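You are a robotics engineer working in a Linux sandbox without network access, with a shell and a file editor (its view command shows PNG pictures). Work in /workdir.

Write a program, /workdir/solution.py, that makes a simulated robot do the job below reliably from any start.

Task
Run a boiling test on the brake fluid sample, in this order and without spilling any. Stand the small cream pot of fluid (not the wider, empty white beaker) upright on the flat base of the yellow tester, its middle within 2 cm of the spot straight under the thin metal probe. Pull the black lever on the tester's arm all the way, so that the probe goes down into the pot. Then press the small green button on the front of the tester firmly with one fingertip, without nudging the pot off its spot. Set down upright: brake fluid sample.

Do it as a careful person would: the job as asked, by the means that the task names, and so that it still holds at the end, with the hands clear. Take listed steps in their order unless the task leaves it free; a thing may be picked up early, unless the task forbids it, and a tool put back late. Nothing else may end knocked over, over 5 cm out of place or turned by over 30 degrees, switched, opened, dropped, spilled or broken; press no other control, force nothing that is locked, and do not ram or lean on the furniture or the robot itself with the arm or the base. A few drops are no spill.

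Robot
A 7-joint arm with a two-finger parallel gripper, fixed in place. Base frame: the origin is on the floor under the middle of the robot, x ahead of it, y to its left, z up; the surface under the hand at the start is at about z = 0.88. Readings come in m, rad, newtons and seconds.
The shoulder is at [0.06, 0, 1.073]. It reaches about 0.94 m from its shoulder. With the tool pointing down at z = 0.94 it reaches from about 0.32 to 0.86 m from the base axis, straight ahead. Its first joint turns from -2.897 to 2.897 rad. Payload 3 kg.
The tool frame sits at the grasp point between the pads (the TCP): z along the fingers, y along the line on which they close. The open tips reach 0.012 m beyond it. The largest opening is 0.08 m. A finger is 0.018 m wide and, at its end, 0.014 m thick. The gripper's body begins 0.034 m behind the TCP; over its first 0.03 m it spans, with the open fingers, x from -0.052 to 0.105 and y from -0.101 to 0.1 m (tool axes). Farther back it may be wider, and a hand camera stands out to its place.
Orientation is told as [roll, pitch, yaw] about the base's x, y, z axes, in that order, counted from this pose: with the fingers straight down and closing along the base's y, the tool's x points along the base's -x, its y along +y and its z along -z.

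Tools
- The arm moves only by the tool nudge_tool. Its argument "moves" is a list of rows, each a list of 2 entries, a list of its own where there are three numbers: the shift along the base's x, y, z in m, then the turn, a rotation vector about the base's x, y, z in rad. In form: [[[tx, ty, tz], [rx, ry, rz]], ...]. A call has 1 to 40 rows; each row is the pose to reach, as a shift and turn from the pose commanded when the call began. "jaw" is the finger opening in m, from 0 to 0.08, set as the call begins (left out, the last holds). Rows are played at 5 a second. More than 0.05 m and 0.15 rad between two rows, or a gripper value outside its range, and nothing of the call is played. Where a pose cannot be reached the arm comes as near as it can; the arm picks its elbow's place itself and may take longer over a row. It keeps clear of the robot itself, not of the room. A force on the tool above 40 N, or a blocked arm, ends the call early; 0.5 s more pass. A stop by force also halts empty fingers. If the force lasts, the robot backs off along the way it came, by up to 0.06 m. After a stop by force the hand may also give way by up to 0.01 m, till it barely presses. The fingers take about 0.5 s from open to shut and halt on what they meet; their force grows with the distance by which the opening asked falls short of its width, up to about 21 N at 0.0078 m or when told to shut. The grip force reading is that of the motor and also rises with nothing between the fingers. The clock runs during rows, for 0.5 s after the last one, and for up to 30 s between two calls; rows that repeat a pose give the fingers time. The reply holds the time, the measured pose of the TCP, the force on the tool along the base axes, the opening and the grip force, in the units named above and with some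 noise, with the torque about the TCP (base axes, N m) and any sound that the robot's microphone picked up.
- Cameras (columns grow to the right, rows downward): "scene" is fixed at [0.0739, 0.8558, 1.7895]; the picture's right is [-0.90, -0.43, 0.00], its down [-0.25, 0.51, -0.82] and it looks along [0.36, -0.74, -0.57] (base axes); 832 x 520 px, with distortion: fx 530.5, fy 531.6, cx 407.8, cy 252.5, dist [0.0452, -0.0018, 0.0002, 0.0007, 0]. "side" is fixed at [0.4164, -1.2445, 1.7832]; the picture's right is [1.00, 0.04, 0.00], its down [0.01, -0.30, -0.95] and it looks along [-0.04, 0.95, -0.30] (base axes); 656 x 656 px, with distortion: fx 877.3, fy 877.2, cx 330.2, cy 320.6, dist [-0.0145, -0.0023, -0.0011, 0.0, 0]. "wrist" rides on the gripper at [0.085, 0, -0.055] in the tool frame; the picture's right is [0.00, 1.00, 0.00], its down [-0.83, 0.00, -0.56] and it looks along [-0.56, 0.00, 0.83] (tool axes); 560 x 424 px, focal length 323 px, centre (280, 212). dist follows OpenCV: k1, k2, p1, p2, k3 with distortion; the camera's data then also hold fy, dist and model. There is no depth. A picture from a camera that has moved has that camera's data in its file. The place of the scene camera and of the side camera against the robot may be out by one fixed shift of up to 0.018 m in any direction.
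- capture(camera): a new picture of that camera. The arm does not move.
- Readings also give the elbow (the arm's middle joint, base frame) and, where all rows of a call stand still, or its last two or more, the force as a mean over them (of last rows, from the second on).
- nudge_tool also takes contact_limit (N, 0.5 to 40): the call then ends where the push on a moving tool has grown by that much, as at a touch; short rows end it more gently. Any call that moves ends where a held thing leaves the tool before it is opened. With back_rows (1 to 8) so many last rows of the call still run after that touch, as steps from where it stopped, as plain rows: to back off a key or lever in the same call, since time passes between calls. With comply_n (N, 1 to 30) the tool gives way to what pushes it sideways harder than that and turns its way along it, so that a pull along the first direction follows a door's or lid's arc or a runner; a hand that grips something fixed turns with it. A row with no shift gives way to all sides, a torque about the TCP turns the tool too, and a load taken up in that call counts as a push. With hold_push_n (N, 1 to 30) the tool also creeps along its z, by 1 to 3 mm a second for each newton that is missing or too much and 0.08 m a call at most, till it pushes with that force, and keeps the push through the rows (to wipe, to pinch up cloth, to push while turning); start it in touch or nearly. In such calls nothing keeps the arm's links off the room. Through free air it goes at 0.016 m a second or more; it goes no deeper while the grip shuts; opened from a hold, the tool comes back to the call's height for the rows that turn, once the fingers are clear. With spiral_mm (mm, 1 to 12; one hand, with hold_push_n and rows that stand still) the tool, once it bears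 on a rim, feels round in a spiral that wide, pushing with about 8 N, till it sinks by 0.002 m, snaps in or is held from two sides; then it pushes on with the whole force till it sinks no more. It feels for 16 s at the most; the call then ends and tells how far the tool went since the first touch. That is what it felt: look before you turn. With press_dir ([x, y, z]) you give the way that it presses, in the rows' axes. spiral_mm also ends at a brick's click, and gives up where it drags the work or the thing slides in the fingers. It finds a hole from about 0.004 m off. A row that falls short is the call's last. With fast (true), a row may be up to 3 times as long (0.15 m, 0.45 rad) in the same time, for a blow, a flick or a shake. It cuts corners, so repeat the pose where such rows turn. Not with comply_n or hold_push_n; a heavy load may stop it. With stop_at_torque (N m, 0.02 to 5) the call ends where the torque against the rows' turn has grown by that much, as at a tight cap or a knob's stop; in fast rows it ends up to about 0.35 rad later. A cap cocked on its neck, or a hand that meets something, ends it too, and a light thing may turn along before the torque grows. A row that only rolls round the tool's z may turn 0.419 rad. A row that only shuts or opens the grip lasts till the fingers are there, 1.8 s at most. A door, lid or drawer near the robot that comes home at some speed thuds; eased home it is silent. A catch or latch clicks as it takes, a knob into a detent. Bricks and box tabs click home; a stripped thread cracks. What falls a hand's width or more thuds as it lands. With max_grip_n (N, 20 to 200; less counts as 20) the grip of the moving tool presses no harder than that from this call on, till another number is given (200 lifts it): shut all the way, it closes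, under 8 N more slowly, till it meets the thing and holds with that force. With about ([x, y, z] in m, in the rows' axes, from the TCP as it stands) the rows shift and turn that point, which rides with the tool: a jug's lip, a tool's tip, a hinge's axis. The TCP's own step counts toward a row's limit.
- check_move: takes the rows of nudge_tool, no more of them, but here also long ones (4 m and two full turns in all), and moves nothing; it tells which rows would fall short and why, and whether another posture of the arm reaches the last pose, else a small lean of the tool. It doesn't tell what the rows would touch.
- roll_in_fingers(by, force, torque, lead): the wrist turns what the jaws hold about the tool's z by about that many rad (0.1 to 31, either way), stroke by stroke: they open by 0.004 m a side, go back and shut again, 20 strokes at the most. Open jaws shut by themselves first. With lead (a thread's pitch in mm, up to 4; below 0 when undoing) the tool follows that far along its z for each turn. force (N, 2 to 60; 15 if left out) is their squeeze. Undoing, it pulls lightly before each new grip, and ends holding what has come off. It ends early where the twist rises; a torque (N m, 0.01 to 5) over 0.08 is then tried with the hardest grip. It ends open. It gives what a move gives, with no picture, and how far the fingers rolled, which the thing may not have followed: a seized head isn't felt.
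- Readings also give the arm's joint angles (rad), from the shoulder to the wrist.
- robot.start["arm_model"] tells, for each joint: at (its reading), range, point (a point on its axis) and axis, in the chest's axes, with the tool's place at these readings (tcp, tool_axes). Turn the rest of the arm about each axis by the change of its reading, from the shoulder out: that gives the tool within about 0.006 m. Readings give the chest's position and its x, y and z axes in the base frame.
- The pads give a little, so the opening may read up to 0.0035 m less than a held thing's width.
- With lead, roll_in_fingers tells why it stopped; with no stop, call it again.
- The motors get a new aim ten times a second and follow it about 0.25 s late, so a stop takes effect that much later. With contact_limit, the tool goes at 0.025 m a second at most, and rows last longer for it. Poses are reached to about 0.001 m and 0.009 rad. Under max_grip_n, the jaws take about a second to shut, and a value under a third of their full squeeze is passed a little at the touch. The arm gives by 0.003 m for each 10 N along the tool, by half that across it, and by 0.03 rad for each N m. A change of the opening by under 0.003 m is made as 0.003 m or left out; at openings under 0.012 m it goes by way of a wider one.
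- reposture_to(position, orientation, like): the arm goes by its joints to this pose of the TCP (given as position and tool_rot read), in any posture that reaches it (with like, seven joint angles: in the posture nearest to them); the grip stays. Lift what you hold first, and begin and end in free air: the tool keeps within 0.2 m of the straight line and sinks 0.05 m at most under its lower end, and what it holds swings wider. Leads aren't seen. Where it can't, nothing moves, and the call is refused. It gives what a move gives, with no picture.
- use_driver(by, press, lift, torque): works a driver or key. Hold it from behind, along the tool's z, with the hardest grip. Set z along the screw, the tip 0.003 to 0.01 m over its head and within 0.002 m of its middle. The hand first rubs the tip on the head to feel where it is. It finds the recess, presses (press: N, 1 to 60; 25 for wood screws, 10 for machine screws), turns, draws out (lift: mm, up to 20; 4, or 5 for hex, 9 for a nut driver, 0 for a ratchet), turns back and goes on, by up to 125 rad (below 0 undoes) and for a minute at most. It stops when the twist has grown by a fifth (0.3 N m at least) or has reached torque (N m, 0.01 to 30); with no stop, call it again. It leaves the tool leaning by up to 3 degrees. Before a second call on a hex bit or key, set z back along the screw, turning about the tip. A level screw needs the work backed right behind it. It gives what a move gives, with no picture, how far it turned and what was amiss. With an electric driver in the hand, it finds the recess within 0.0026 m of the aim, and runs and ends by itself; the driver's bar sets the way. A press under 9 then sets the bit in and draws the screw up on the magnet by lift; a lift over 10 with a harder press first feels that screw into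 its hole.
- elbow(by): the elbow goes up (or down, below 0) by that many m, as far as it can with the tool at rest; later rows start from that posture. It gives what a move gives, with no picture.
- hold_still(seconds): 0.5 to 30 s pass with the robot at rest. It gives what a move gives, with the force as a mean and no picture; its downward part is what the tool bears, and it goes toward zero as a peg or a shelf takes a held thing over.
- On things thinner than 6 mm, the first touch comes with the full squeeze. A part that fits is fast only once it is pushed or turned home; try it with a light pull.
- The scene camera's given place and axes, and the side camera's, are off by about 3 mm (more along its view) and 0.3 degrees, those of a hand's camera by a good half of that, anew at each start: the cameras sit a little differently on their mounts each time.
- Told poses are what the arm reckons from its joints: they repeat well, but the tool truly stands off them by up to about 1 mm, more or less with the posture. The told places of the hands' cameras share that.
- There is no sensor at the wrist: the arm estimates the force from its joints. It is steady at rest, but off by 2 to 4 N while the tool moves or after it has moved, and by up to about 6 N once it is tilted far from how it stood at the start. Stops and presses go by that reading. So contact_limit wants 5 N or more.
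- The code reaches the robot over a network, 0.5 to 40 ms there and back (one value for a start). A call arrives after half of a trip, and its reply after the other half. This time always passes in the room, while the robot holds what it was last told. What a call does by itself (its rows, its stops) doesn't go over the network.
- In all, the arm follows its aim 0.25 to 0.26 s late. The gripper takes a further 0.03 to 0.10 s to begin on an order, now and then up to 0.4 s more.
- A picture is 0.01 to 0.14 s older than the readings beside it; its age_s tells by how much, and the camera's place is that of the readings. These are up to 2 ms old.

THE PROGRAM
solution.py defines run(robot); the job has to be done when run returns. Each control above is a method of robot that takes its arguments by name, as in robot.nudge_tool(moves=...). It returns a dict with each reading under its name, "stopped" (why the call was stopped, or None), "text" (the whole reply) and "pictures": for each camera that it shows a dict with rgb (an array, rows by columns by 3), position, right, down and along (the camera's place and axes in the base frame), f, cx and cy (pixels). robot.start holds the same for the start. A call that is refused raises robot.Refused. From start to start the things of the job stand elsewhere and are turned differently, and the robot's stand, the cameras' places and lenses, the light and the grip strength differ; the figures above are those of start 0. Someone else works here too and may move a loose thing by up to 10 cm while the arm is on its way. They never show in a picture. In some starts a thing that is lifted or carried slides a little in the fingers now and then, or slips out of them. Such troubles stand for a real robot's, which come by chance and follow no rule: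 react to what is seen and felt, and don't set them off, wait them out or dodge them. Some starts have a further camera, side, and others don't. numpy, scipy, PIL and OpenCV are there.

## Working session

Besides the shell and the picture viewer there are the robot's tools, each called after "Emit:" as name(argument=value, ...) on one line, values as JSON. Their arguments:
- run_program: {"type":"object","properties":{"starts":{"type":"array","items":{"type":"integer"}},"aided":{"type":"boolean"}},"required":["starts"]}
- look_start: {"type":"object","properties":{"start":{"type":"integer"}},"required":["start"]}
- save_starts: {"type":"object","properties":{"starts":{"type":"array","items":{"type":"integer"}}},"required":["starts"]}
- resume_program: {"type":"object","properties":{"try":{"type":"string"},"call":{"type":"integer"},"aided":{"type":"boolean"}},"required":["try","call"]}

Start 0 reads:
clock: 0.0
position: [0.2306, 0.2448, 1.5043]
tool_rot: [0.0, 0.0, 0.002]
contact_force: [0.0, 0.0, 0.0]
torque: [0.0, 0.0, 0.0]
gripper_width: 0.0799
gripper_force: 0.1
joint angles: [0.848, -0.339, 0.065, 1.197, 0.03, 2.283, 0.927]
elbow: [0.038, -0.017, 1.3979]
chest position: [0.0, -0.0002, 1.0731]
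chest axes: [[1.0, 0.0, 0.0], [0.0, 1.0, 0.0], [0.0, 0.0, 1.0]]
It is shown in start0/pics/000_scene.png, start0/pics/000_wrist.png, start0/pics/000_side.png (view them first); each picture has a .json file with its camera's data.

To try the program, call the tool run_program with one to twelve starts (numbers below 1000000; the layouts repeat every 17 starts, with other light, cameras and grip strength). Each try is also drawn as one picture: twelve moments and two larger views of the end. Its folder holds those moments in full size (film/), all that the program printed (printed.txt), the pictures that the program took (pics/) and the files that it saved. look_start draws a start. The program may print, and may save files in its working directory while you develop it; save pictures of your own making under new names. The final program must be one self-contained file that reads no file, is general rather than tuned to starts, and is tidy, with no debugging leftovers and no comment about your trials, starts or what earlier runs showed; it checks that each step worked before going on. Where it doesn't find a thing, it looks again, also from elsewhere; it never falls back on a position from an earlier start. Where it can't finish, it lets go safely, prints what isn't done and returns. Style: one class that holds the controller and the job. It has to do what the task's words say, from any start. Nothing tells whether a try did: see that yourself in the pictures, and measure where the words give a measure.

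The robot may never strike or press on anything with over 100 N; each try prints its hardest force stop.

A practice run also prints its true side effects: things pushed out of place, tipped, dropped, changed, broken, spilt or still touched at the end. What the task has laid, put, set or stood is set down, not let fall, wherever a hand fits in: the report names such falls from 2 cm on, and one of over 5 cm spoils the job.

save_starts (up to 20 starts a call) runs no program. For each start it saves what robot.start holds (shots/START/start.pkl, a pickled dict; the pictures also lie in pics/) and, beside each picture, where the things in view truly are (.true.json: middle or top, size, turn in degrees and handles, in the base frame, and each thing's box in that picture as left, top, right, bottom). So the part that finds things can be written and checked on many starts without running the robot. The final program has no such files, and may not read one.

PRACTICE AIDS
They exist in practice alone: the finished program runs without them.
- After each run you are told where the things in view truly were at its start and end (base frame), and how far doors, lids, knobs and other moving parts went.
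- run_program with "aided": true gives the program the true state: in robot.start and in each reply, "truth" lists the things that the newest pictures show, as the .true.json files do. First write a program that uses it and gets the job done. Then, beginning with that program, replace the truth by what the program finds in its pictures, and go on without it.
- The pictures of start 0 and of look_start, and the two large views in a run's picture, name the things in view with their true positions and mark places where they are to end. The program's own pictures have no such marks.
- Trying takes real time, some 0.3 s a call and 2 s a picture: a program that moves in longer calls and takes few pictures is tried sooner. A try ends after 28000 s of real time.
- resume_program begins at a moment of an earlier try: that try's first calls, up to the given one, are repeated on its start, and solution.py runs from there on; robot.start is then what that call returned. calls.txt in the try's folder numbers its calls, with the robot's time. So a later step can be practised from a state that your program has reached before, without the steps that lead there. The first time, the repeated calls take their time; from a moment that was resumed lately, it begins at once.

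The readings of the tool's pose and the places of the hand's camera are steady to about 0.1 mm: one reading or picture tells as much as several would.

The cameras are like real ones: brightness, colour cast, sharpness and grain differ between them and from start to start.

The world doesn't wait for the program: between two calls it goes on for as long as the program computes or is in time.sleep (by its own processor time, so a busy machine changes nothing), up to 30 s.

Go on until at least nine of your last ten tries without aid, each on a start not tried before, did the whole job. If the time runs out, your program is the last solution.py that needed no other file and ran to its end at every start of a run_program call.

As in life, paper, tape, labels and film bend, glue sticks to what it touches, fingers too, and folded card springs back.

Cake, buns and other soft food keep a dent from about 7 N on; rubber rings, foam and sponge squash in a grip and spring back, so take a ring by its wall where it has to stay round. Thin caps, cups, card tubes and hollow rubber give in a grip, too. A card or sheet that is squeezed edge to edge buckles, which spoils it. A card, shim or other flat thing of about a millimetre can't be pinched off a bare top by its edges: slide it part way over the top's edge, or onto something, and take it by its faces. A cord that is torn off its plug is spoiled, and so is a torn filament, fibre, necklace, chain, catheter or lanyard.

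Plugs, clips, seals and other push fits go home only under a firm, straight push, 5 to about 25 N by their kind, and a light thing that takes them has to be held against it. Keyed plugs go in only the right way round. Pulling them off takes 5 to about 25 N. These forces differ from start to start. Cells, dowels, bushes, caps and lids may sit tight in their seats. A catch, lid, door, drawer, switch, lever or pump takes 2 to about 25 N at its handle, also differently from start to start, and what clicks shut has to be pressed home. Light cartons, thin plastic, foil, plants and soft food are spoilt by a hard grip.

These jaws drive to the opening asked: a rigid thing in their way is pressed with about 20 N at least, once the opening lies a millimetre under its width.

```bash
cd /workdir && ls -laR . | head -50 && cat start0/pics/*.json; nproc; python3 -c "import cv2, scipy, numpy; print(cv2.__version__, scipy.__version__, numpy.__version__)"
```

```text
.:
total 16
drwxr-xr-x  4 agent agent 4096 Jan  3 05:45 .
drwxr-xr-x 22 root  root  4096 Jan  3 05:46 ..
drwxr-xr-x  2 agent agent 4096 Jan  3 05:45 pics
drwxr-xr-x  3 agent agent 4096 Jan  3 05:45 start0

./pics:
total 8
drwxr-xr-x 2 agent agent 4096 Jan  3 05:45 .
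drwxr-xr-x 4 agent agent 4096 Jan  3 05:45 ..

./start0:
total 12
drwxr-xr-x 3 agent agent 4096 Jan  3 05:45 .
drwxr-xr-x 4 agent agent 4096 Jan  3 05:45 ..
drwxr-xr-x 2 agent agent 4096 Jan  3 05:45 pics

./start0/pics:
total 1540
drwxr-xr-x 2 agent agent   4096 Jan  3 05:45 .
drwxr-xr-x 3 agent agent   4096 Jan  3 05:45 ..
-rw-r--r-- 1 agent agent    275 Jan  1  1970 000_scene.json
-rw-r--r-- 1 agent agent 661702 Jan  1  1970 000_scene.png
-rw-r--r-- 1 agent agent    273 Jan  1  1970 000_side.json
-rw-r--r-- 1 agent agent 579151 Jan  1  1970 000_side.png
-rw-r--r-- 1 agent agent    193 Jan  1  1970 000_wrist.json
-rw-r--r-- 1 agent agent 309875 Jan  1  1970 000_wrist.png
{"position": [0.0739, 0.8558, 1.7895], "right": [-0.9004, -0.435, 0.0], "down": [-0.2476, 0.5125, -0.8222], "along": [0.3577, -0.7403, -0.5692], "f": 530.5, "cx": 407.8, "cy": 252.5, "fy": 531.6, "dist": [0.0452, -0.0018, 0.0002, 0.0007, 0], "model": "radial", "age_s": 0.03}{"position": [0.4164, -1.2445, 1.7832], "right": [0.999, 0.0441, 0.0], "down": [0.0134, -0.3045, -0.9524], "along": [-0.042, 0.9515, -0.3048], "f": 877.3, "cx": 330.2, "cy": 320.6, "fy": 877.2, "dist": [-0.0145, -0.0023, -0.0011, 0.0, 0], "model": "radial", "age_s": 0.021}{"position": [0.1449, 0.244, 1.56], "right": [-0.0012, 1.0, -0.0005], "down": [0.8283, 0.0014, 0.5603], "along": [0.5603, 0.0003, -0.8283], "f": 322.9, "cx": 280.0, "cy": 212.0, "age_s": 0.036}2
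4.12.0 1.16.1 2.3.5
```

View /workdir/start0/pics/000_scene.png

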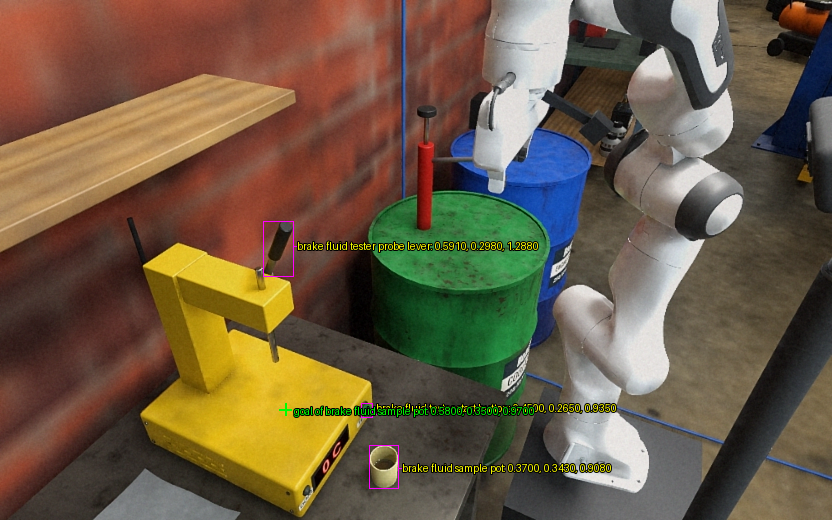

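View /workdir/start0/pics/000_wrist.png

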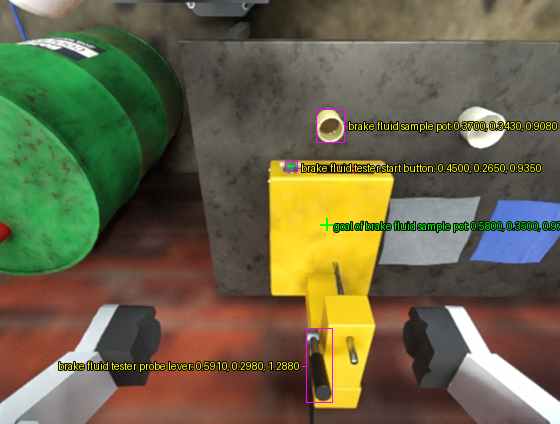

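View /workdir/start0/pics/000_side.png

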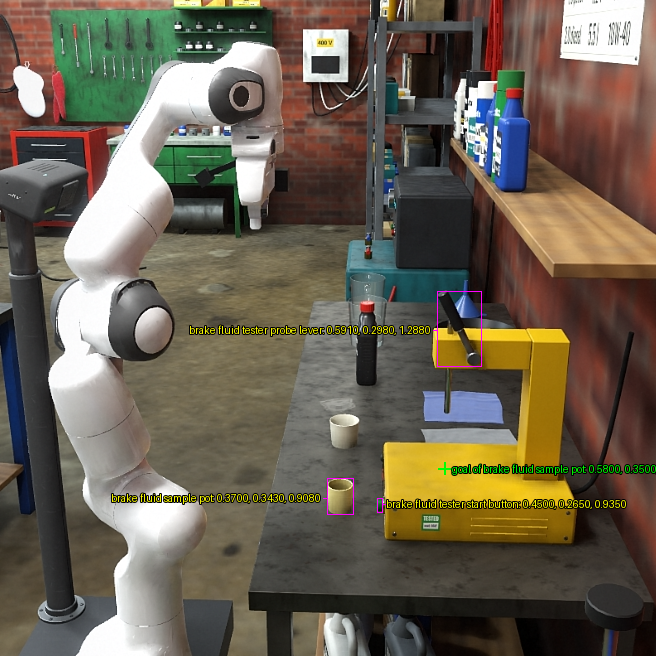

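Emit:
save_starts(starts=[0,1,2,3,4,5,6,7,8,9,10,11,12,13,14,15,16])

```text
shots/0: start.pkl, pics/000_scene.true.json, pics/000_wrist.true.json, pics/000_side.true.json
shots/1: start.pkl, pics/000_scene.true.json, pics/000_wrist.true.json, pics/000_side.true.json
shots/2: start.pkl, pics/000_scene.true.json, pics/000_wrist.true.json, pics/000_side.true.json
shots/3: start.pkl, pics/000_scene.true.json, pics/000_wrist.true.json, pics/000_side.true.json
shots/4: start.pkl, pics/000_scene.true.json, pics/000_wrist.true.json, pics/000_side.true.json
shots/5: start.pkl, pics/000_scene.true.json, pics/000_wrist.true.json, pics/000_side.true.json
shots/6: start.pkl, pics/000_scene.true.json, pics/000_wrist.true.json, pics/000_side.true.json
shots/7: start.pkl, pics/000_scene.true.json, pics/000_wrist.true.json, pics/000_side.true.json
shots/8: start.pkl, pics/000_scene.true.json, pics/000_wrist.true.json, pics/000_side.true.json
shots/9: start.pkl, pics/000_scene.true.json, pics/000_wrist.true.json, pics/000_side.true.json
shots/10: start.pkl, pics/000_scene.true.json, pics/000_wrist.true.json, pics/000_side.true.json
shots/11: start.pkl, pics/000_scene.true.json, pics/000_wrist.true.json, pics/000_side.true.json
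shots/12: start.pkl, pics/000_scene.true.json, pics/000_wrist.true.json, pics/000_side.true.json
shots/13: start.pkl, pics/000_scene.true.json, pics/000_wrist.true.json, pics/000_side.true.json
shots/14: start.pkl, pics/000_scene.true.json, pics/000_wrist.true.json, pics/000_side.true.json
shots/15: start.pkl, pics/000_scene.true.json, pics/000_wrist.true.json, pics/000_side.true.json
shots/16: start.pkl, pics/000_scene.true.json, pics/000_wrist.true.json, pics/000_side.true.json
```

```bash
cd /workdir && ls shots/0 shots/0/pics; for f in shots/0/pics/*.true.json; do echo $f; cat $f; echo; done; python3 -c "
import pickle
s=pickle.load(open('shots/0/start.pkl','rb'))
for k,v in s.items():
    if k=='pictures':
        for c,p in v.items(): print(c,{a:(b if a!='rgb' else b.shape) for a,b in p.items()})
    else: print(k,v)
"
```

```text
shots/0:
pics
start.pkl

shots/0/pics:
000_scene.json
000_scene.png
000_scene.true.json
000_side.json
000_side.png
000_side.true.json
000_wrist.json
000_wrist.png
000_wrist.true.json
shots/0/pics/000_scene.true.json
{"time_s": 0.0, "things": [{"name": "brake fluid sample pot", "centre": [0.37, 0.343, 0.908], "size": [0.052, 0.052, 0.055], "yaw": 70.0, "tilt": 0, "foot_top_z": [0.88, 0.935], "box": [369, 445, 398, 488]}, {"name": "brake fluid tester seat", "top": [0.58, 0.35, 0.97], "size": [0.1, 0.1], "yaw": -90.0}, {"name": "brake fluid tester probe lever", "centre": [0.591, 0.298, 1.288], "handles": [[0.574, 0.298, 1.321]], "moves": "turns", "axis": [0.0, -1.0, 0.0], "pivot": [0.62, 0.298, 1.23], "now": 0.0, "shut_open": [0.0, 75.0], "box": [263, 221, 293, 276]}, {"name": "brake fluid tester start button", "centre": [0.45, 0.265, 0.935], "handles": [[0.444, 0.265, 0.935]], "moves": "slides", "axis": [1.0, 0.0, 0.0], "now": -0.0, "shut_open":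 [0.0, 0.004], "box": [361, 403, 372, 417]}]}
shots/0/pics/000_side.true.json
{"time_s": 0.0, "things": [{"name": "brake fluid sample pot", "centre": [0.37, 0.343, 0.908], "size": [0.052, 0.052, 0.055], "yaw": 70.0, "tilt": 0, "foot_top_z": [0.88, 0.935], "box": [327, 478, 353, 514]}, {"name": "brake fluid tester seat", "top": [0.58, 0.35, 0.97], "size": [0.1, 0.1], "yaw": -90.0}, {"name": "brake fluid tester probe lever", "centre": [0.591, 0.298, 1.288], "handles": [[0.574, 0.298, 1.321]], "moves": "turns", "axis": [0.0, -1.0, 0.0], "pivot": [0.62, 0.298, 1.23], "now": 0.0, "shut_open": [0.0, 75.0], "box": [437, 291, 481, 366]}, {"name": "brake fluid tester start button", "centre": [0.45, 0.265, 0.935], "handles": [[0.444, 0.265, 0.935]], "moves": "slides", "axis": [1.0, 0.0, 0.0], "now": -0.0, "shut_open": [0.0, 0.004], "box": [377, 498, 382, 512]}]}
shots/0/pics/000_wrist.true.json
{"time_s": 0.0, "things": [{"name": "brake fluid sample pot", "centre": [0.37, 0.343, 0.908], "size": [0.052, 0.052, 0.055], "yaw": 70.0, "tilt": 0, "foot_top_z": [0.88, 0.935], "box": [316, 109, 344, 142]}, {"name": "brake fluid tester seat", "top": [0.58, 0.35, 0.97], "size": [0.1, 0.1], "yaw": -90.0}, {"name": "brake fluid tester probe lever", "centre": [0.591, 0.298, 1.288], "handles": [[0.574, 0.298, 1.321]], "moves": "turns", "axis": [0.0, -1.0, 0.0], "pivot": [0.62, 0.298, 1.23], "now": 0.0, "shut_open": [0.0, 75.0], "box": [306, 328, 332, 402]}, {"name": "brake fluid tester start button", "centre": [0.45, 0.265, 0.935], "handles": [[0.444, 0.265, 0.935]], "moves": "slides", "axis": [1.0, 0.0, 0.0], "now": -0.0, "shut_open": [0.0, 0.004], "box": [285, 161, 297, 171]}]}
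stopped None
text clock: 0.0
position: [0.2306, 0.2448, 1.5043]
tool_rot: [0.0, 0.0, 0.002]
contact_force: [0.0, 0.0, 0.0]
torque: [0.0, 0.0, 0.0]
gripper_width: 0.0799
gripper_force: 0.1
joint angles: [0.848, -0.339, 0.065, 1.197, 0.03, 2.283, 0.927]
elbow: [0.038, -0.017, 1.3979]
chest position: [0.0, -0.0002, 1.0731]
chest axes: [[1.0, 0.0, 0.0], [0.0, 1.0, 0.0], [0.0, 0.0, 1.0]]
clock 0.0
position [0.2306, 0.2448, 1.5043]
tool_rot [0.0, 0.0, 0.002]
contact_force [0.0, 0.0, 0.0]
torque [0.0, 0.0, 0.0]
gripper_width 0.0799
gripper_force 0.1
joint angles [0.848, -0.339, 0.065, 1.197, 0.03, 2.283, 0.927]
elbow [0.038, -0.017, 1.3979]
chest position [0.0, -0.0002, 1.0731]
chest axes [[1.0, 0.0, 0.0], [0.0, 1.0, 0.0], [0.0, 0.0, 1.0]]
scene {'position': array([0.0739, 0.8558, 1.7895]), 'right': array([-0.9004, -0.435 ,  0.    ]), 'down': array([-0.2476,  0.5125, -0.8222]), 'along': array([ 0.3577, -0.7403, -0.5692]), 'f': 530.5, 'cx': 407.8, 'cy': 252.5, 'fy': 531.6, 'dist': array([ 0.0452, -0.0018,  0.0002,  0.0007,  0.    ]), 'model': 'radial', 'age_s': 0.03, 'rgb': (520, 832, 3)}
wrist {'position': array([0.1449, 0.244 , 1.56  ]), 'right': array([-1.2e-03,  1.0e+00, -5.0e-04]), 'down': array([0.8283, 0.0014, 0.5603]), 'along': array([ 5.603e-01,  3.000e-04, -8.283e-01]), 'f': 322.9, 'cx': 280.0, 'cy': 212.0, 'age_s': 0.036, 'rgb': (424, 560, 3)}
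side {'position': array([ 0.4164, -1.2445,  1.7832]), 'right': array([0.999 , 0.0441, 0.    ]), 'down': array([ 0.0134, -0.3045, -0.9524]), 'along': array([-0.042 ,  0.9515, -0.3048]), 'f': 877.3, 'cx': 330.2, 'cy': 320.6, 'fy': 877.2, 'dist': array([-0.0145, -0.0023, -0.0011,  0.    ,  0.    ]), 'model': 'radial', 'age_s': 0.021, 'rgb': (656, 656, 3)}
arm_model {'at': [0.84875, -0.33894, 0.06475, 1.19764, 0.0288, 2.28289, 0.92712], 'range': [[-2.86234, 2.86234], [-1.72788, 1.72788], [-2.86234, 2.86234], [0.10472, 3.03687], [-2.86234, 2.86234], [-0.57596, 3.12414], [-3.64774, 2.07694]], 'point': [[0.06, 0.0, 0.0], [0.06, 0.0, 0.0], [-0.0094, -0.0788, 0.298], [0.0379, -0.017, 0.3254], [0.178, 0.1742, 0.6385], [0.178, 0.1742, 0.6385], [0.2307, 0.2446, 0.5314]], 'axis': [[0.0, 0.0, 1.0], [-0.7505, 0.6609, 0.0], [-0.2197, -0.2495, 0.9431], [-0.7893, 0.6137, -0.0215], [0.4539, 0.6066, 0.6527], [-0.8009, 0.5988, 0.0003], [-0.0008, -0.0005, -1.0]], 'slides': [False, False, False, False, False, False, False], 'tcp': [0.2306, 0.2446, 0.4314], 'tool_axes': [[-1.0, -0.0015, 0.0008], [-0.0015, 1.0, -0.0005], [-0.0008, -0.0005, -1.0]]}
```

```bash
cd /workdir && python3 -c "
import pickle,json,glob
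import numpy as np
for i in range(17):
    s=pickle.load(open(f'shots/{i}/start.pkl','rb'))
    print('==',i,s['position'],s['tool_rot'],s['joint angles'],s['chest position'],list(s['pictures']))
    seen={}
    for c in s['pictures']:
        t=json.load(open(f'shots/{i}/pics/000_{c}.true.json'))
        for th in t['things']:
            seen.setdefault(th['name'],[th,[]])[1].append(c)
    for n,(th,cs) in seen.items():
        print('   ',{k:v for k,v in th.items() if k not in('box','moves','tilt','now')},cs)
    for c,p in s['pictures'].items(): print('     ',c,p['position'],p['along'],p['f'],p['rgb'].shape)
"
python3 -c "
from PIL import Image
import pickle
for c,(w,h),n in (('wrist',(560,424),3),('scene',(624,390),3),('side',(492,492),4)):
  for part,rng in enumerate((range(0,9),range(9,17))):
    M=Image.new('RGB',(w*3,h*3))
    for k,i in enumerate(rng):
        s=pickle.load(open(f'/workdir/shots/{i}/start.pkl','rb'))
        if c in s['pictures']:
            M.paste(Image.fromarray(s['pictures'][c]['rgb']).resize((w,h)),((k%3)*w,(k//3)*h))
    M.save(f'/tmp/m_{c}{part}.png')
"
```

```text
== 0 [0.2306, 0.2448, 1.5043] [0.0, 0.0, 0.002] [0.848, -0.339, 0.065, 1.197, 0.03, 2.283, 0.927] [0.0, -0.0002, 1.0731] ['scene', 'wrist', 'side']
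    {'name': 'brake fluid sample pot', 'centre': [0.37, 0.343, 0.908], 'size': [0.052, 0.052, 0.055], 'yaw': 70.0, 'foot_top_z': [0.88, 0.935]} ['scene', 'wrist', 'side']
    {'name': 'brake fluid tester seat', 'top': [0.58, 0.35, 0.97], 'size': [0.1, 0.1], 'yaw': -90.0} ['scene', 'wrist', 'side']
    {'name': 'brake fluid tester probe lever', 'centre': [0.591, 0.298, 1.288], 'handles': [[0.574, 0.298, 1.321]], 'axis': [0.0, -1.0, 0.0], 'pivot': [0.62, 0.298, 1.23], 'shut_open': [0.0, 75.0]} ['scene', 'wrist', 'side']
    {'name': 'brake fluid tester start button', 'centre': [0.45, 0.265, 0.935], 'handles': [[0.444, 0.265, 0.935]], 'axis': [1.0, 0.0, 0.0], 'shut_open': [0.0, 0.004]} ['scene', 'wrist', 'side']
      scene [0.0739 0.8558 1.7895] [ 0.3577 -0.7403 -0.5692] 530.5 (520, 832, 3)
      wrist [0.1449 0.244  1.56  ] [ 5.603e-01  3.000e-04 -8.283e-01] 322.9 (424, 560, 3)
      side [ 0.4164 -1.2445  1.7832] [-0.042   0.9515 -0.3048] 877.3 (656, 656, 3)
== 1 [-0.0111, -0.3355, 1.4807] [-0.002, 0.0, -0.002] [-1.682, -0.295, -0.063, 1.251, -0.021, 2.182, -1.756] [0.0002, 0.0, 1.0728] ['scene', 'wrist', 'side']
    {'name': 'brake fluid sample pot', 'centre': [0.666, -0.452, 0.908], 'size': [0.052, 0.052, 0.055], 'yaw': -58.0, 'foot_top_z': [0.88, 0.935]} ['scene', 'wrist', 'side']
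    {'name': 'brake fluid tester seat', 'top': [0.45, -0.63, 0.97], 'size': [0.1, 0.1], 'yaw': 180.0} ['scene', 'wrist', 'side']
    {'name': 'brake fluid tester probe lever', 'centre': [0.398, -0.641, 1.288], 'handles': [[0.398, -0.624, 1.321]], 'axis': [-1.0, 0.0, 0.0], 'pivot': [0.398, -0.67, 1.23], 'shut_open': [0.0, 75.0]} ['scene', 'wrist', 'side']
    {'name': 'brake fluid tester start button', 'centre': [0.365, -0.5, 0.935], 'handles': [[0.365, -0.494, 0.935]], 'axis': [0.0, -1.0, 0.0], 'shut_open': [0.0, 0.004]} ['scene', 'wrist', 'side']
      scene [0.6558 0.2727 1.7666] [-0.3713 -0.7681 -0.5217] 501.8 (520, 832, 3)
      wrist [-0.0968 -0.3358  1.536 ] [ 0.5615 -0.0042 -0.8274] 322.9 (424, 560, 3)
      side [-0.5246 -0.4839  1.5589] [ 0.9579  0.0942 -0.2711] 738.1 (656, 656, 3)
== 2 [0.2943, 0.1607, 1.4808] [0.002, -0.002, 0.0] [0.559, -0.454, 0.023, 1.389, 0.012, 2.204, 0.586] [0.0001, -0.0001, 1.0731] ['scene', 'wrist', 'side']
    {'name': 'brake fluid sample pot', 'centre': [0.439, 0.454, 0.908], 'size': [0.052, 0.052, 0.055], 'yaw': -11.0, 'foot_top_z': [0.88, 0.935]} ['scene', 'wrist', 'side']
    {'name': 'brake fluid tester seat', 'top': [0.63, 0.45, 0.97], 'size': [0.1, 0.1], 'yaw': -90.0} ['scene', 'wrist', 'side']
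    {'name': 'brake fluid tester probe lever', 'centre': [0.641, 0.398, 1.288], 'handles': [[0.624, 0.398, 1.321]], 'axis': [0.0, -1.0, 0.0], 'pivot': [0.67, 0.398, 1.23], 'shut_open': [0.0, 75.0]} ['scene', 'wrist', 'side']
    {'name': 'brake fluid tester start button', 'centre': [0.5, 0.365, 0.935], 'handles': [[0.494, 0.365, 0.935]], 'axis': [1.0, 0.0, 0.0], 'shut_open': [0.0, 0.004]} ['scene', 'wrist', 'side']
      scene [ 0.7345 -0.1476  1.9024] [-0.3726  0.6115 -0.698 ] 706.6 (520, 832, 3)
      wrist [0.2086 0.1604 1.5357] [ 0.5635  0.0022 -0.8261] 322.9 (424, 560, 3)
      side [-0.2158  0.8135  1.5495] [ 0.7458 -0.5854 -0.318 ] 621.4 (656, 656, 3)
== 3 [0.3151, 0.1157, 1.504] [0.0, 0.0, 0.0] [0.3, -0.389, 0.066, 1.243, 0.033, 2.286, 0.384] [-0.0001, 0.0, 1.073] ['scene', 'wrist', 'side']
    {'name': 'brake fluid sample pot', 'centre': [0.38, 0.517, 0.908], 'size': [0.052, 0.052, 0.055], 'yaw': 27.0, 'foot_top_z': [0.88, 0.935]} ['scene', 'wrist', 'side']
    {'name': 'brake fluid tester seat', 'top': [0.63, 0.35, 0.97], 'size': [0.1, 0.1], 'yaw': -90.0} ['scene', 'wrist', 'side']
    {'name': 'brake fluid tester probe lever', 'centre': [0.641, 0.298, 1.288], 'handles': [[0.624, 0.298, 1.321]], 'axis': [0.0, -1.0, 0.0], 'pivot': [0.67, 0.298, 1.23], 'shut_open': [0.0, 75.0]} ['scene', 'wrist', 'side']
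    {'name': 'brake fluid tester start button', 'centre': [0.5, 0.265, 0.935], 'handles': [[0.494, 0.265, 0.935]], 'axis': [1.0, 0.0, 0.0], 'shut_open': [0.0, 0.004]} ['scene', 'wrist', 'side']
      scene [0.6003 0.9879 1.765 ] [-0.1901 -0.7808 -0.5951] 465.1 (520, 832, 3)
      wrist [0.2295 0.1154 1.5593] [ 5.631e-01  2.000e-04 -8.265e-01] 322.9 (424, 560, 3)
      side [0.0654 1.363  1.7489] [ 0.2836 -0.8648 -0.4143] 784.6 (656, 656, 3)
== 4 [0.259, 0.2143, 1.4804] [0.0, 0.002, 0.0] [0.682, -0.433, 0.073, 1.372, 0.038, 2.203, 0.773] [-0.0, -0.0001, 1.073] ['scene', 'wrist', 'side']
    {'name': 'brake fluid sample pot', 'centre': [0.479, 0.528, 0.908], 'size': [0.052, 0.052, 0.055], 'yaw': 76.0, 'foot_top_z': [0.88, 0.935]} ['scene', 'wrist', 'side']
    {'name': 'brake fluid tester seat', 'top': [0.63, 0.35, 0.97], 'size': [0.1, 0.1], 'yaw': -90.0} ['scene', 'wrist', 'side']
    {'name': 'brake fluid tester probe lever', 'centre': [0.641, 0.298, 1.288], 'handles': [[0.624, 0.298, 1.321]], 'axis': [0.0, -1.0, 0.0], 'pivot': [0.67, 0.298, 1.23], 'shut_open': [0.0, 75.0]} ['scene', 'wrist', 'side']
    {'name': 'brake fluid tester start button', 'centre': [0.5, 0.265, 0.935], 'handles': [[0.494, 0.265, 0.935]], 'axis': [1.0, 0.0, 0.0], 'shut_open': [0.0, 0.004]} ['scene', 'wrist', 'side']
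      scene [0.3638 0.936  1.8628] [ 0.0879 -0.7179 -0.6905] 477.8 (520, 832, 3)
      wrist [0.1732 0.2139 1.5353] [ 5.597e-01  7.000e-04 -8.288e-01] 322.9 (424, 560, 3)
      side [-0.1083  0.9763  1.4394] [ 0.5759 -0.7849 -0.2288] 599.3 (656, 656, 3)
== 5 [0.336, 0.0014, 1.4804] [0.0, 0.0, 0.0] [0.012, -0.473, -0.003, 1.403, -0.002, 2.211, 0.009] [-0.0001, 0.0002, 1.073] ['scene', 'wrist', 'side']
    {'name': 'brake fluid sample pot', 'centre': [0.56, 0.007, 0.908], 'size': [0.052, 0.052, 0.055], 'yaw': 8.0, 'foot_top_z': [0.88, 0.935]} ['scene', 'wrist', 'side']
    {'name': 'brake fluid tester seat', 'top': [0.728, -0.163, 0.97], 'size': [0.1, 0.1], 'yaw': -135.0} ['scene', 'wrist', 'side']
    {'name': 'brake fluid tester probe lever', 'centre': [0.699, -0.207, 1.288], 'handles': [[0.687, -0.195, 1.321]], 'axis': [-0.71, -0.71, 0.0], 'pivot': [0.72, -0.228, 1.23], 'shut_open': [0.0, 75.0]} ['scene', 'wrist', 'side']
    {'name': 'brake fluid tester start button', 'centre': [0.576, -0.131, 0.935], 'handles': [[0.572, -0.127, 0.935]], 'axis': [0.71, -0.71, 0.0], 'shut_open': [0.0, 0.004]} ['scene', 'wrist', 'side']
      scene [0.9807 0.3765 1.8063] [-0.5359 -0.5776 -0.6157] 538.3 (520, 832, 3)
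      wrist [2.5020e-01 9.0000e-04 1.5357e+00] [ 0.5625 -0.     -0.8268] 322.9 (424, 560, 3)
      side [0.4591 0.7026 1.5774] [ 0.0323 -0.9344 -0.3548] 605.5 (656, 656, 3)
== 6 [0.335, 0.0252, 1.5132] [0.0, -0.002, 0.0] [0.016, -0.365, 0.04, 1.183, 0.019, 2.323, 0.066] [0.0001, 0.0003, 1.0728] ['scene', 'wrist', 'side']
    {'name': 'brake fluid sample pot', 'centre': [0.406, 0.606, 0.908], 'size': [0.052, 0.052, 0.055], 'yaw': 117.0, 'foot_top_z': [0.88, 0.935]} ['scene', 'wrist', 'side']
    {'name': 'brake fluid tester seat', 'top': [0.58, 0.4, 0.97], 'size': [0.1, 0.1], 'yaw': -90.0} ['scene', 'wrist', 'side']
    {'name': 'brake fluid tester probe lever', 'centre': [0.591, 0.348, 1.288], 'handles': [[0.574, 0.348, 1.321]], 'axis': [0.0, -1.0, 0.0], 'pivot': [0.62, 0.348, 1.23], 'shut_open': [0.0, 75.0]} ['scene', 'wrist', 'side']
    {'name': 'brake fluid tester start button', 'centre': [0.45, 0.315, 0.935], 'handles': [[0.444, 0.315, 0.935]], 'axis': [1.0, 0.0, 0.0], 'shut_open': [0.0, 0.004]} ['scene', 'wrist', 'side']
      scene [-0.1678  0.7609  1.8127] [ 0.6239 -0.5106 -0.5916] 482.6 (520, 832, 3)
      wrist [0.2493 0.0247 1.5686] [ 0.5632  0.001  -0.8263] 322.9 (424, 560, 3)
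      side [ 0.4837 -0.5077  1.5281] [-0.1611  0.9529 -0.2568] 678.3 (656, 656, 3)
== 7 [0.323, -0.092, 1.4806] [0.0, 0.0, 0.0] [-0.272, -0.468, -0.031, 1.4, -0.017, 2.21, -0.312] [-0.0, 0.0, 1.0731] ['scene', 'wrist', 'side']
    {'name': 'brake fluid sample pot', 'centre': [0.373, -0.477, 0.908], 'size': [0.052, 0.052, 0.055], 'yaw': 68.0, 'foot_top_z': [0.88, 0.935]} ['scene', 'wrist', 'side']
    {'name': 'brake fluid tester seat', 'top': [0.35, -0.63, 0.97], 'size': [0.1, 0.1], 'yaw': 180.0} ['scene', 'wrist', 'side']
    {'name': 'brake fluid tester probe lever', 'centre': [0.298, -0.641, 1.288], 'handles': [[0.298, -0.624, 1.321]], 'axis': [-1.0, 0.0, 0.0], 'pivot': [0.298, -0.67, 1.23], 'shut_open': [0.0, 75.0]} ['scene', 'wrist', 'side']
    {'name': 'brake fluid tester start button', 'centre': [0.265, -0.5, 0.935], 'handles': [[0.265, -0.494, 0.935]], 'axis': [0.0, -1.0, 0.0], 'shut_open': [0.0, 0.004]} ['scene', 'wrist', 'side']
      scene [0.6814 0.0374 1.9007] [-0.5387 -0.5362 -0.6499] 579.7 (520, 832, 3)
      wrist [ 0.2373 -0.0927  1.5356] [ 5.624e-01 -3.000e-04 -8.269e-01] 322.9 (424, 560, 3)
      side [-0.5456 -0.5074  1.5258] [ 0.9556  0.1429 -0.2576] 668.1 (656, 656, 3)
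== 8 [0.3342, 0.0328, 1.5079] [0.0, 0.002, 0.002] [0.042, -0.384, 0.04, 1.222, 0.021, 2.306, 0.093] [-0.0001, -0.0001, 1.0731] ['scene', 'wrist', 'side']
    {'name': 'brake fluid sample pot', 'centre': [0.477, 0.552, 0.908], 'size': [0.052, 0.052, 0.055], 'yaw': 152.0, 'foot_top_z': [0.88, 0.935]} ['scene', 'wrist', 'side']
    {'name': 'brake fluid tester seat', 'top': [0.73, 0.35, 0.97], 'size': [0.1, 0.1], 'yaw': -90.0} ['scene', 'wrist', 'side']
    {'name': 'brake fluid tester probe lever', 'centre': [0.741, 0.298, 1.288], 'handles': [[0.724, 0.298, 1.321]], 'axis': [0.0, -1.0, 0.0], 'pivot': [0.77, 0.298, 1.23], 'shut_open': [0.0, 75.0]} ['scene', 'wrist', 'side']
    {'name': 'brake fluid tester start button', 'centre': [0.6, 0.265, 0.935], 'handles': [[0.594, 0.265, 0.935]], 'axis': [1.0, 0.0, 0.0], 'shut_open': [0.0, 0.004]} ['scene', 'wrist', 'side']
      scene [-0.0572  0.5651  1.853 ] [ 0.6453 -0.4006 -0.6505] 451.9 (520, 832, 3)
      wrist [0.2485 0.0322 1.5635] [ 5.615e-01  3.000e-04 -8.275e-01] 322.9 (424, 560, 3)
      side [0.5753 1.1001 1.6046] [-0.0804 -0.8979 -0.4329] 523.5 (656, 656, 3)
== 9 [0.1937, 0.2742, 1.4804] [0.0, 0.0, 0.0] [0.983, -0.4, 0.075, 1.344, 0.037, 2.196, 1.073] [0.0, -0.0001, 1.0728] ['scene', 'wrist', 'side']
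    {'name': 'brake fluid sample pot', 'centre': [0.475, 0.403, 0.908], 'size': [0.052, 0.052, 0.055], 'yaw': 137.0, 'foot_top_z': [0.88, 0.935]} ['scene', 'wrist', 'side']
    {'name': 'brake fluid tester seat', 'top': [0.63, 0.45, 0.97], 'size': [0.1, 0.1], 'yaw': -90.0} ['scene', 'wrist', 'side']
    {'name': 'brake fluid tester probe lever', 'centre': [0.641, 0.398, 1.288], 'handles': [[0.624, 0.398, 1.321]], 'axis': [0.0, -1.0, 0.0], 'pivot': [0.67, 0.398, 1.23], 'shut_open': [0.0, 75.0]} ['scene', 'wrist', 'side']
    {'name': 'brake fluid tester start button', 'centre': [0.5, 0.365, 0.935], 'handles': [[0.494, 0.365, 0.935]], 'axis': [1.0, 0.0, 0.0], 'shut_open': [0.0, 0.004]} ['scene', 'wrist', 'side']
      scene [0.1665 0.8065 1.9313] [ 0.3444 -0.6021 -0.7203] 652.2 (520, 832, 3)
      wrist [0.1078 0.2737 1.5357] [ 0.5625  0.0011 -0.8268] 322.9 (424, 560, 3)
      side [0.2525 1.1639 1.4478] [ 0.2298 -0.9541 -0.1919] 627.5 (656, 656, 3)
== 10 [0.2898, 0.1703, 1.4803] [0.0, 0.0, 0.0] [0.602, -0.449, 0.017, 1.386, 0.01, 2.204, 0.625] [-0.0001, 0.0001, 1.0731] ['scene', 'wrist', 'side']
    {'name': 'brake fluid sample pot', 'centre': [0.392, 0.524, 0.908], 'size': [0.052, 0.052, 0.055], 'yaw': -128.0, 'foot_top_z': [0.88, 0.935]} ['scene', 'wrist', 'side']
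    {'name': 'brake fluid tester seat', 'top': [0.58, 0.4, 0.97], 'size': [0.1, 0.1], 'yaw': -90.0} ['scene', 'wrist', 'side']
    {'name': 'brake fluid tester probe lever', 'centre': [0.591, 0.348, 1.288], 'handles': [[0.574, 0.348, 1.321]], 'axis': [0.0, -1.0, 0.0], 'pivot': [0.62, 0.348, 1.23], 'shut_open': [0.0, 75.0]} ['scene', 'wrist', 'side']
    {'name': 'brake fluid tester start button', 'centre': [0.45, 0.315, 0.935], 'handles': [[0.444, 0.315, 0.935]], 'axis': [1.0, 0.0, 0.0], 'shut_open': [0.0, 0.004]} ['scene', 'wrist', 'side']
      scene [0.0917 1.0322 1.6709] [ 0.3248 -0.8203 -0.4708] 456.3 (520, 832, 3)
      wrist [0.2043 0.1698 1.5355] [ 0.5613  0.0013 -0.8276] 322.9 (424, 560, 3)
      side [ 0.5772 -0.4237  1.4907] [-0.2885  0.9287 -0.233 ] 609.5 (656, 656, 3)
== 11 [0.2543, 0.2192, 1.4806] [0.0, 0.0, 0.0] [0.703, -0.433, 0.075, 1.37, 0.04, 2.203, 0.794] [-0.0001, 0.0001, 1.0732] ['scene', 'wrist', 'side']
    {'name': 'brake fluid sample pot', 'centre': [0.327, 0.628, 0.908], 'size': [0.052, 0.052, 0.055], 'yaw': -97.0, 'foot_top_z': [0.88, 0.935]} ['scene', 'wrist', 'side']
    {'name': 'brake fluid tester seat', 'top': [0.58, 0.4, 0.97], 'size': [0.1, 0.1], 'yaw': -90.0} ['scene', 'wrist', 'side']
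    {'name': 'brake fluid tester probe lever', 'centre': [0.591, 0.348, 1.288], 'handles': [[0.574, 0.348, 1.321]], 'axis': [0.0, -1.0, 0.0], 'pivot': [0.62, 0.348, 1.23], 'shut_open': [0.0, 75.0]} ['scene', 'wrist', 'side']
    {'name': 'brake fluid tester start button', 'centre': [0.45, 0.315, 0.935], 'handles': [[0.444, 0.315, 0.935]], 'axis': [1.0, 0.0, 0.0], 'shut_open': [0.0, 0.004]} ['scene', 'wrist', 'side']
      scene [0.2772 1.1265 1.6943] [ 0.1072 -0.8449 -0.5241] 420.4 (520, 832, 3)
      wrist [0.1688 0.2186 1.5359] [ 0.5626 -0.0013 -0.8268] 322.9 (424, 560, 3)
      side [-0.3235  0.8372  1.4416] [ 0.7781 -0.573  -0.2573] 565.8 (656, 656, 3)
== 12 [0.1303, 0.3088, 1.5079] [0.002, 0.0, 0.0] [1.089, -0.279, 0.162, 1.124, 0.059, 2.29, 1.285] [0.0001, -0.0002, 1.0729] ['scene', 'wrist', 'side']
    {'name': 'brake fluid sample pot', 'centre': [0.534, 0.35, 0.908], 'size': [0.052, 0.052, 0.055], 'yaw': -75.0, 'foot_top_z': [0.88, 0.935]} ['scene', 'wrist', 'side']
    {'name': 'brake fluid tester seat', 'top': [0.5, 0.58, 0.97], 'size': [0.1, 0.1], 'yaw': 0.0} ['scene', 'wrist', 'side']
    {'name': 'brake fluid tester probe lever', 'centre': [0.552, 0.591, 1.288], 'handles': [[0.552, 0.574, 1.321]], 'axis': [1.0, 0.0, 0.0], 'pivot': [0.552, 0.62, 1.23], 'shut_open': [0.0, 75.0]} ['scene', 'wrist', 'side']
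    {'name': 'brake fluid tester start button', 'centre': [0.585, 0.45, 0.935], 'handles': [[0.585, 0.444, 0.935]], 'axis': [0.0, 1.0, 0.0], 'shut_open': [0.0, 0.004]} ['scene', 'wrist', 'side']
    {'name': 'sealed antifreeze bottle', 'centre': [0.121, 0.736, 1.585], 'size': [0.1, 0.06, 0.22], 'yaw': 1.0, 'foot_top_z': [1.475, 1.695]} ['scene', 'wrist', 'side']
      scene [0.872  0.0304 1.8709] [-0.5369  0.4654 -0.7037] 519.3 (520, 832, 3)
      wrist [0.0447 0.3084 1.563 ] [ 0.5618  0.0017 -0.8273] 322.9 (424, 560, 3)
      side [ 0.5958 -0.4178  1.4819] [-0.2879  0.9223 -0.2579] 615.1 (656, 656, 3)
== 13 [0.1989, 0.2708, 1.4806] [0.0, 0.0, 0.0] [0.958, -0.403, 0.077, 1.347, 0.038, 2.196, 1.051] [0.0001, 0.0, 1.0731] ['scene', 'wrist', 'side']
    {'name': 'brake fluid sample pot', 'centre': [0.348, 0.656, 0.908], 'size': [0.052, 0.052, 0.055], 'yaw': -79.0, 'foot_top_z': [0.88, 0.935]} ['scene', 'wrist', 'side']
    {'name': 'brake fluid tester seat', 'top': [0.58, 0.4, 0.97], 'size': [0.1, 0.1], 'yaw': -90.0} ['scene', 'wrist', 'side']
    {'name': 'brake fluid tester probe lever', 'centre': [0.591, 0.348, 1.288], 'handles': [[0.574, 0.348, 1.321]], 'axis': [0.0, -1.0, 0.0], 'pivot': [0.62, 0.348, 1.23], 'shut_open': [0.0, 75.0]} ['scene', 'wrist', 'side']
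    {'name': 'brake fluid tester start button', 'centre': [0.45, 0.315, 0.935], 'handles': [[0.444, 0.315, 0.935]], 'axis': [1.0, 0.0, 0.0], 'shut_open': [0.0, 0.004]} ['scene', 'wrist', 'side']
      scene [-0.2729  0.5771  1.791 ] [ 0.7797 -0.2585 -0.5703] 471.6 (520, 832, 3)
      wrist [0.1132 0.2703 1.5359] [ 0.5617  0.0009 -0.8274] 322.9 (424, 560, 3)
      side [0.2874 1.2287 1.5227] [ 0.1076 -0.9311 -0.3485] 527.7 (656, 656, 3)
== 14 [0.0148, 0.3356, 1.4805] [-0.002, 0.0, 0.002] [1.562, -0.307, 0.093, 1.264, 0.033, 2.185, 1.667] [0.0001, -0.0, 1.0729] ['scene', 'wrist', 'side']
    {'name': 'brake fluid sample pot', 'centre': [0.379, 0.616, 0.908], 'size': [0.052, 0.052, 0.055], 'yaw': -175.0, 'foot_top_z': [0.88, 0.935]} ['scene', 'wrist', 'side']
    {'name': 'brake fluid tester seat', 'top': [0.53, 0.55, 0.97], 'size': [0.1, 0.1], 'yaw': -90.0} ['scene', 'wrist', 'side']
    {'name': 'brake fluid tester probe lever', 'centre': [0.541, 0.498, 1.288], 'handles': [[0.524, 0.498, 1.321]], 'axis': [0.0, -1.0, 0.0], 'pivot': [0.57, 0.498, 1.23], 'shut_open': [0.0, 75.0]} ['scene', 'wrist', 'side']
    {'name': 'brake fluid tester start button', 'centre': [0.4, 0.465, 0.935], 'handles': [[0.394, 0.465, 0.935]], 'axis': [1.0, 0.0, 0.0], 'shut_open': [0.0, 0.004]} ['scene', 'wrist', 'side']
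      scene [-0.5868  0.7758  2.0327] [ 0.7542 -0.3173 -0.5749] 706.6 (520, 832, 3)
      wrist [-0.0709  0.3348  1.5357] [ 0.561  -0.0014 -0.8279] 322.9 (424, 560, 3)
      side [0.2623 1.3046 1.4327] [ 0.0637 -0.9764 -0.2062] 572.2 (656, 656, 3)
== 15 [0.0448, 0.3332, 1.4803] [-0.002, 0.0, 0.0] [1.223, -0.335, 0.243, 1.276, 0.098, 2.19, 1.511] [0.0, 0.0001, 1.073] ['scene', 'wrist', 'side']
    {'name': 'brake fluid sample pot', 'centre': [0.366, 0.53, 0.908], 'size': [0.052, 0.052, 0.055], 'yaw': 54.0, 'foot_top_z': [0.88, 0.935]} ['scene', 'wrist', 'side']
    {'name': 'brake fluid tester seat', 'top': [0.58, 0.35, 0.97], 'size': [0.1, 0.1], 'yaw': -90.0} ['scene', 'wrist', 'side']
    {'name': 'brake fluid tester probe lever', 'centre': [0.591, 0.298, 1.288], 'handles': [[0.574, 0.298, 1.321]], 'axis': [0.0, -1.0, 0.0], 'pivot': [0.62, 0.298, 1.23], 'shut_open': [0.0, 75.0]} ['scene', 'wrist', 'side']
    {'name': 'brake fluid tester start button', 'centre': [0.45, 0.265, 0.935], 'handles': [[0.444, 0.265, 0.935]], 'axis': [1.0, 0.0, 0.0], 'shut_open': [0.0, 0.004]} ['scene', 'wrist', 'side']
      scene [ 0.4939 -0.1426  1.9606] [-0.1695  0.5625 -0.8092] 706.6 (520, 832, 3)
      wrist [-0.0407  0.3327  1.5355] [ 0.5625 -0.001  -0.8268] 322.9 (424, 560, 3)
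      side [0.5726 1.1003 1.5978] [-0.2618 -0.8746 -0.4081] 547.9 (656, 656, 3)
== 16 [-0.0134, 0.3358, 1.4797] [-0.003, -0.002, -0.002] [1.911, -0.291, -0.082, 1.25, -0.03, 2.185, 1.817] [0.0, -0.0001, 1.0731] ['scene', 'wrist', 'side']
    {'name': 'brake fluid sample pot', 'centre': [0.273, 0.599, 0.908], 'size': [0.052, 0.052, 0.055], 'yaw': -117.0, 'foot_top_z': [0.88, 0.935]} ['scene', 'wrist', 'side']
    {'name': 'brake fluid tester seat', 'top': [0.53, 0.55, 0.97], 'size': [0.1, 0.1], 'yaw': -90.0} ['scene', 'wrist', 'side']
    {'name': 'brake fluid tester probe lever', 'centre': [0.541, 0.498, 1.288], 'handles': [[0.524, 0.498, 1.321]], 'axis': [0.0, -1.0, 0.0], 'pivot': [0.57, 0.498, 1.23], 'shut_open': [0.0, 75.0]} ['scene', 'wrist', 'side']
    {'name': 'brake fluid tester start button', 'centre': [0.4, 0.465, 0.935], 'handles': [[0.394, 0.465, 0.935]], 'axis': [1.0, 0.0, 0.0], 'shut_open': [0.0, 0.004]} ['scene', 'wrist', 'side']
      scene [0.0666 0.9203 1.971 ] [ 0.3228 -0.5501 -0.7702] 568.9 (520, 832, 3)
      wrist [-0.0989  0.3357  1.5347] [ 0.5657 -0.0043 -0.8247] 322.9 (424, 560, 3)
      side [-0.4891  0.6599  1.6202] [ 0.8715 -0.3107 -0.3795] 639.2 (656, 656, 3)
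```

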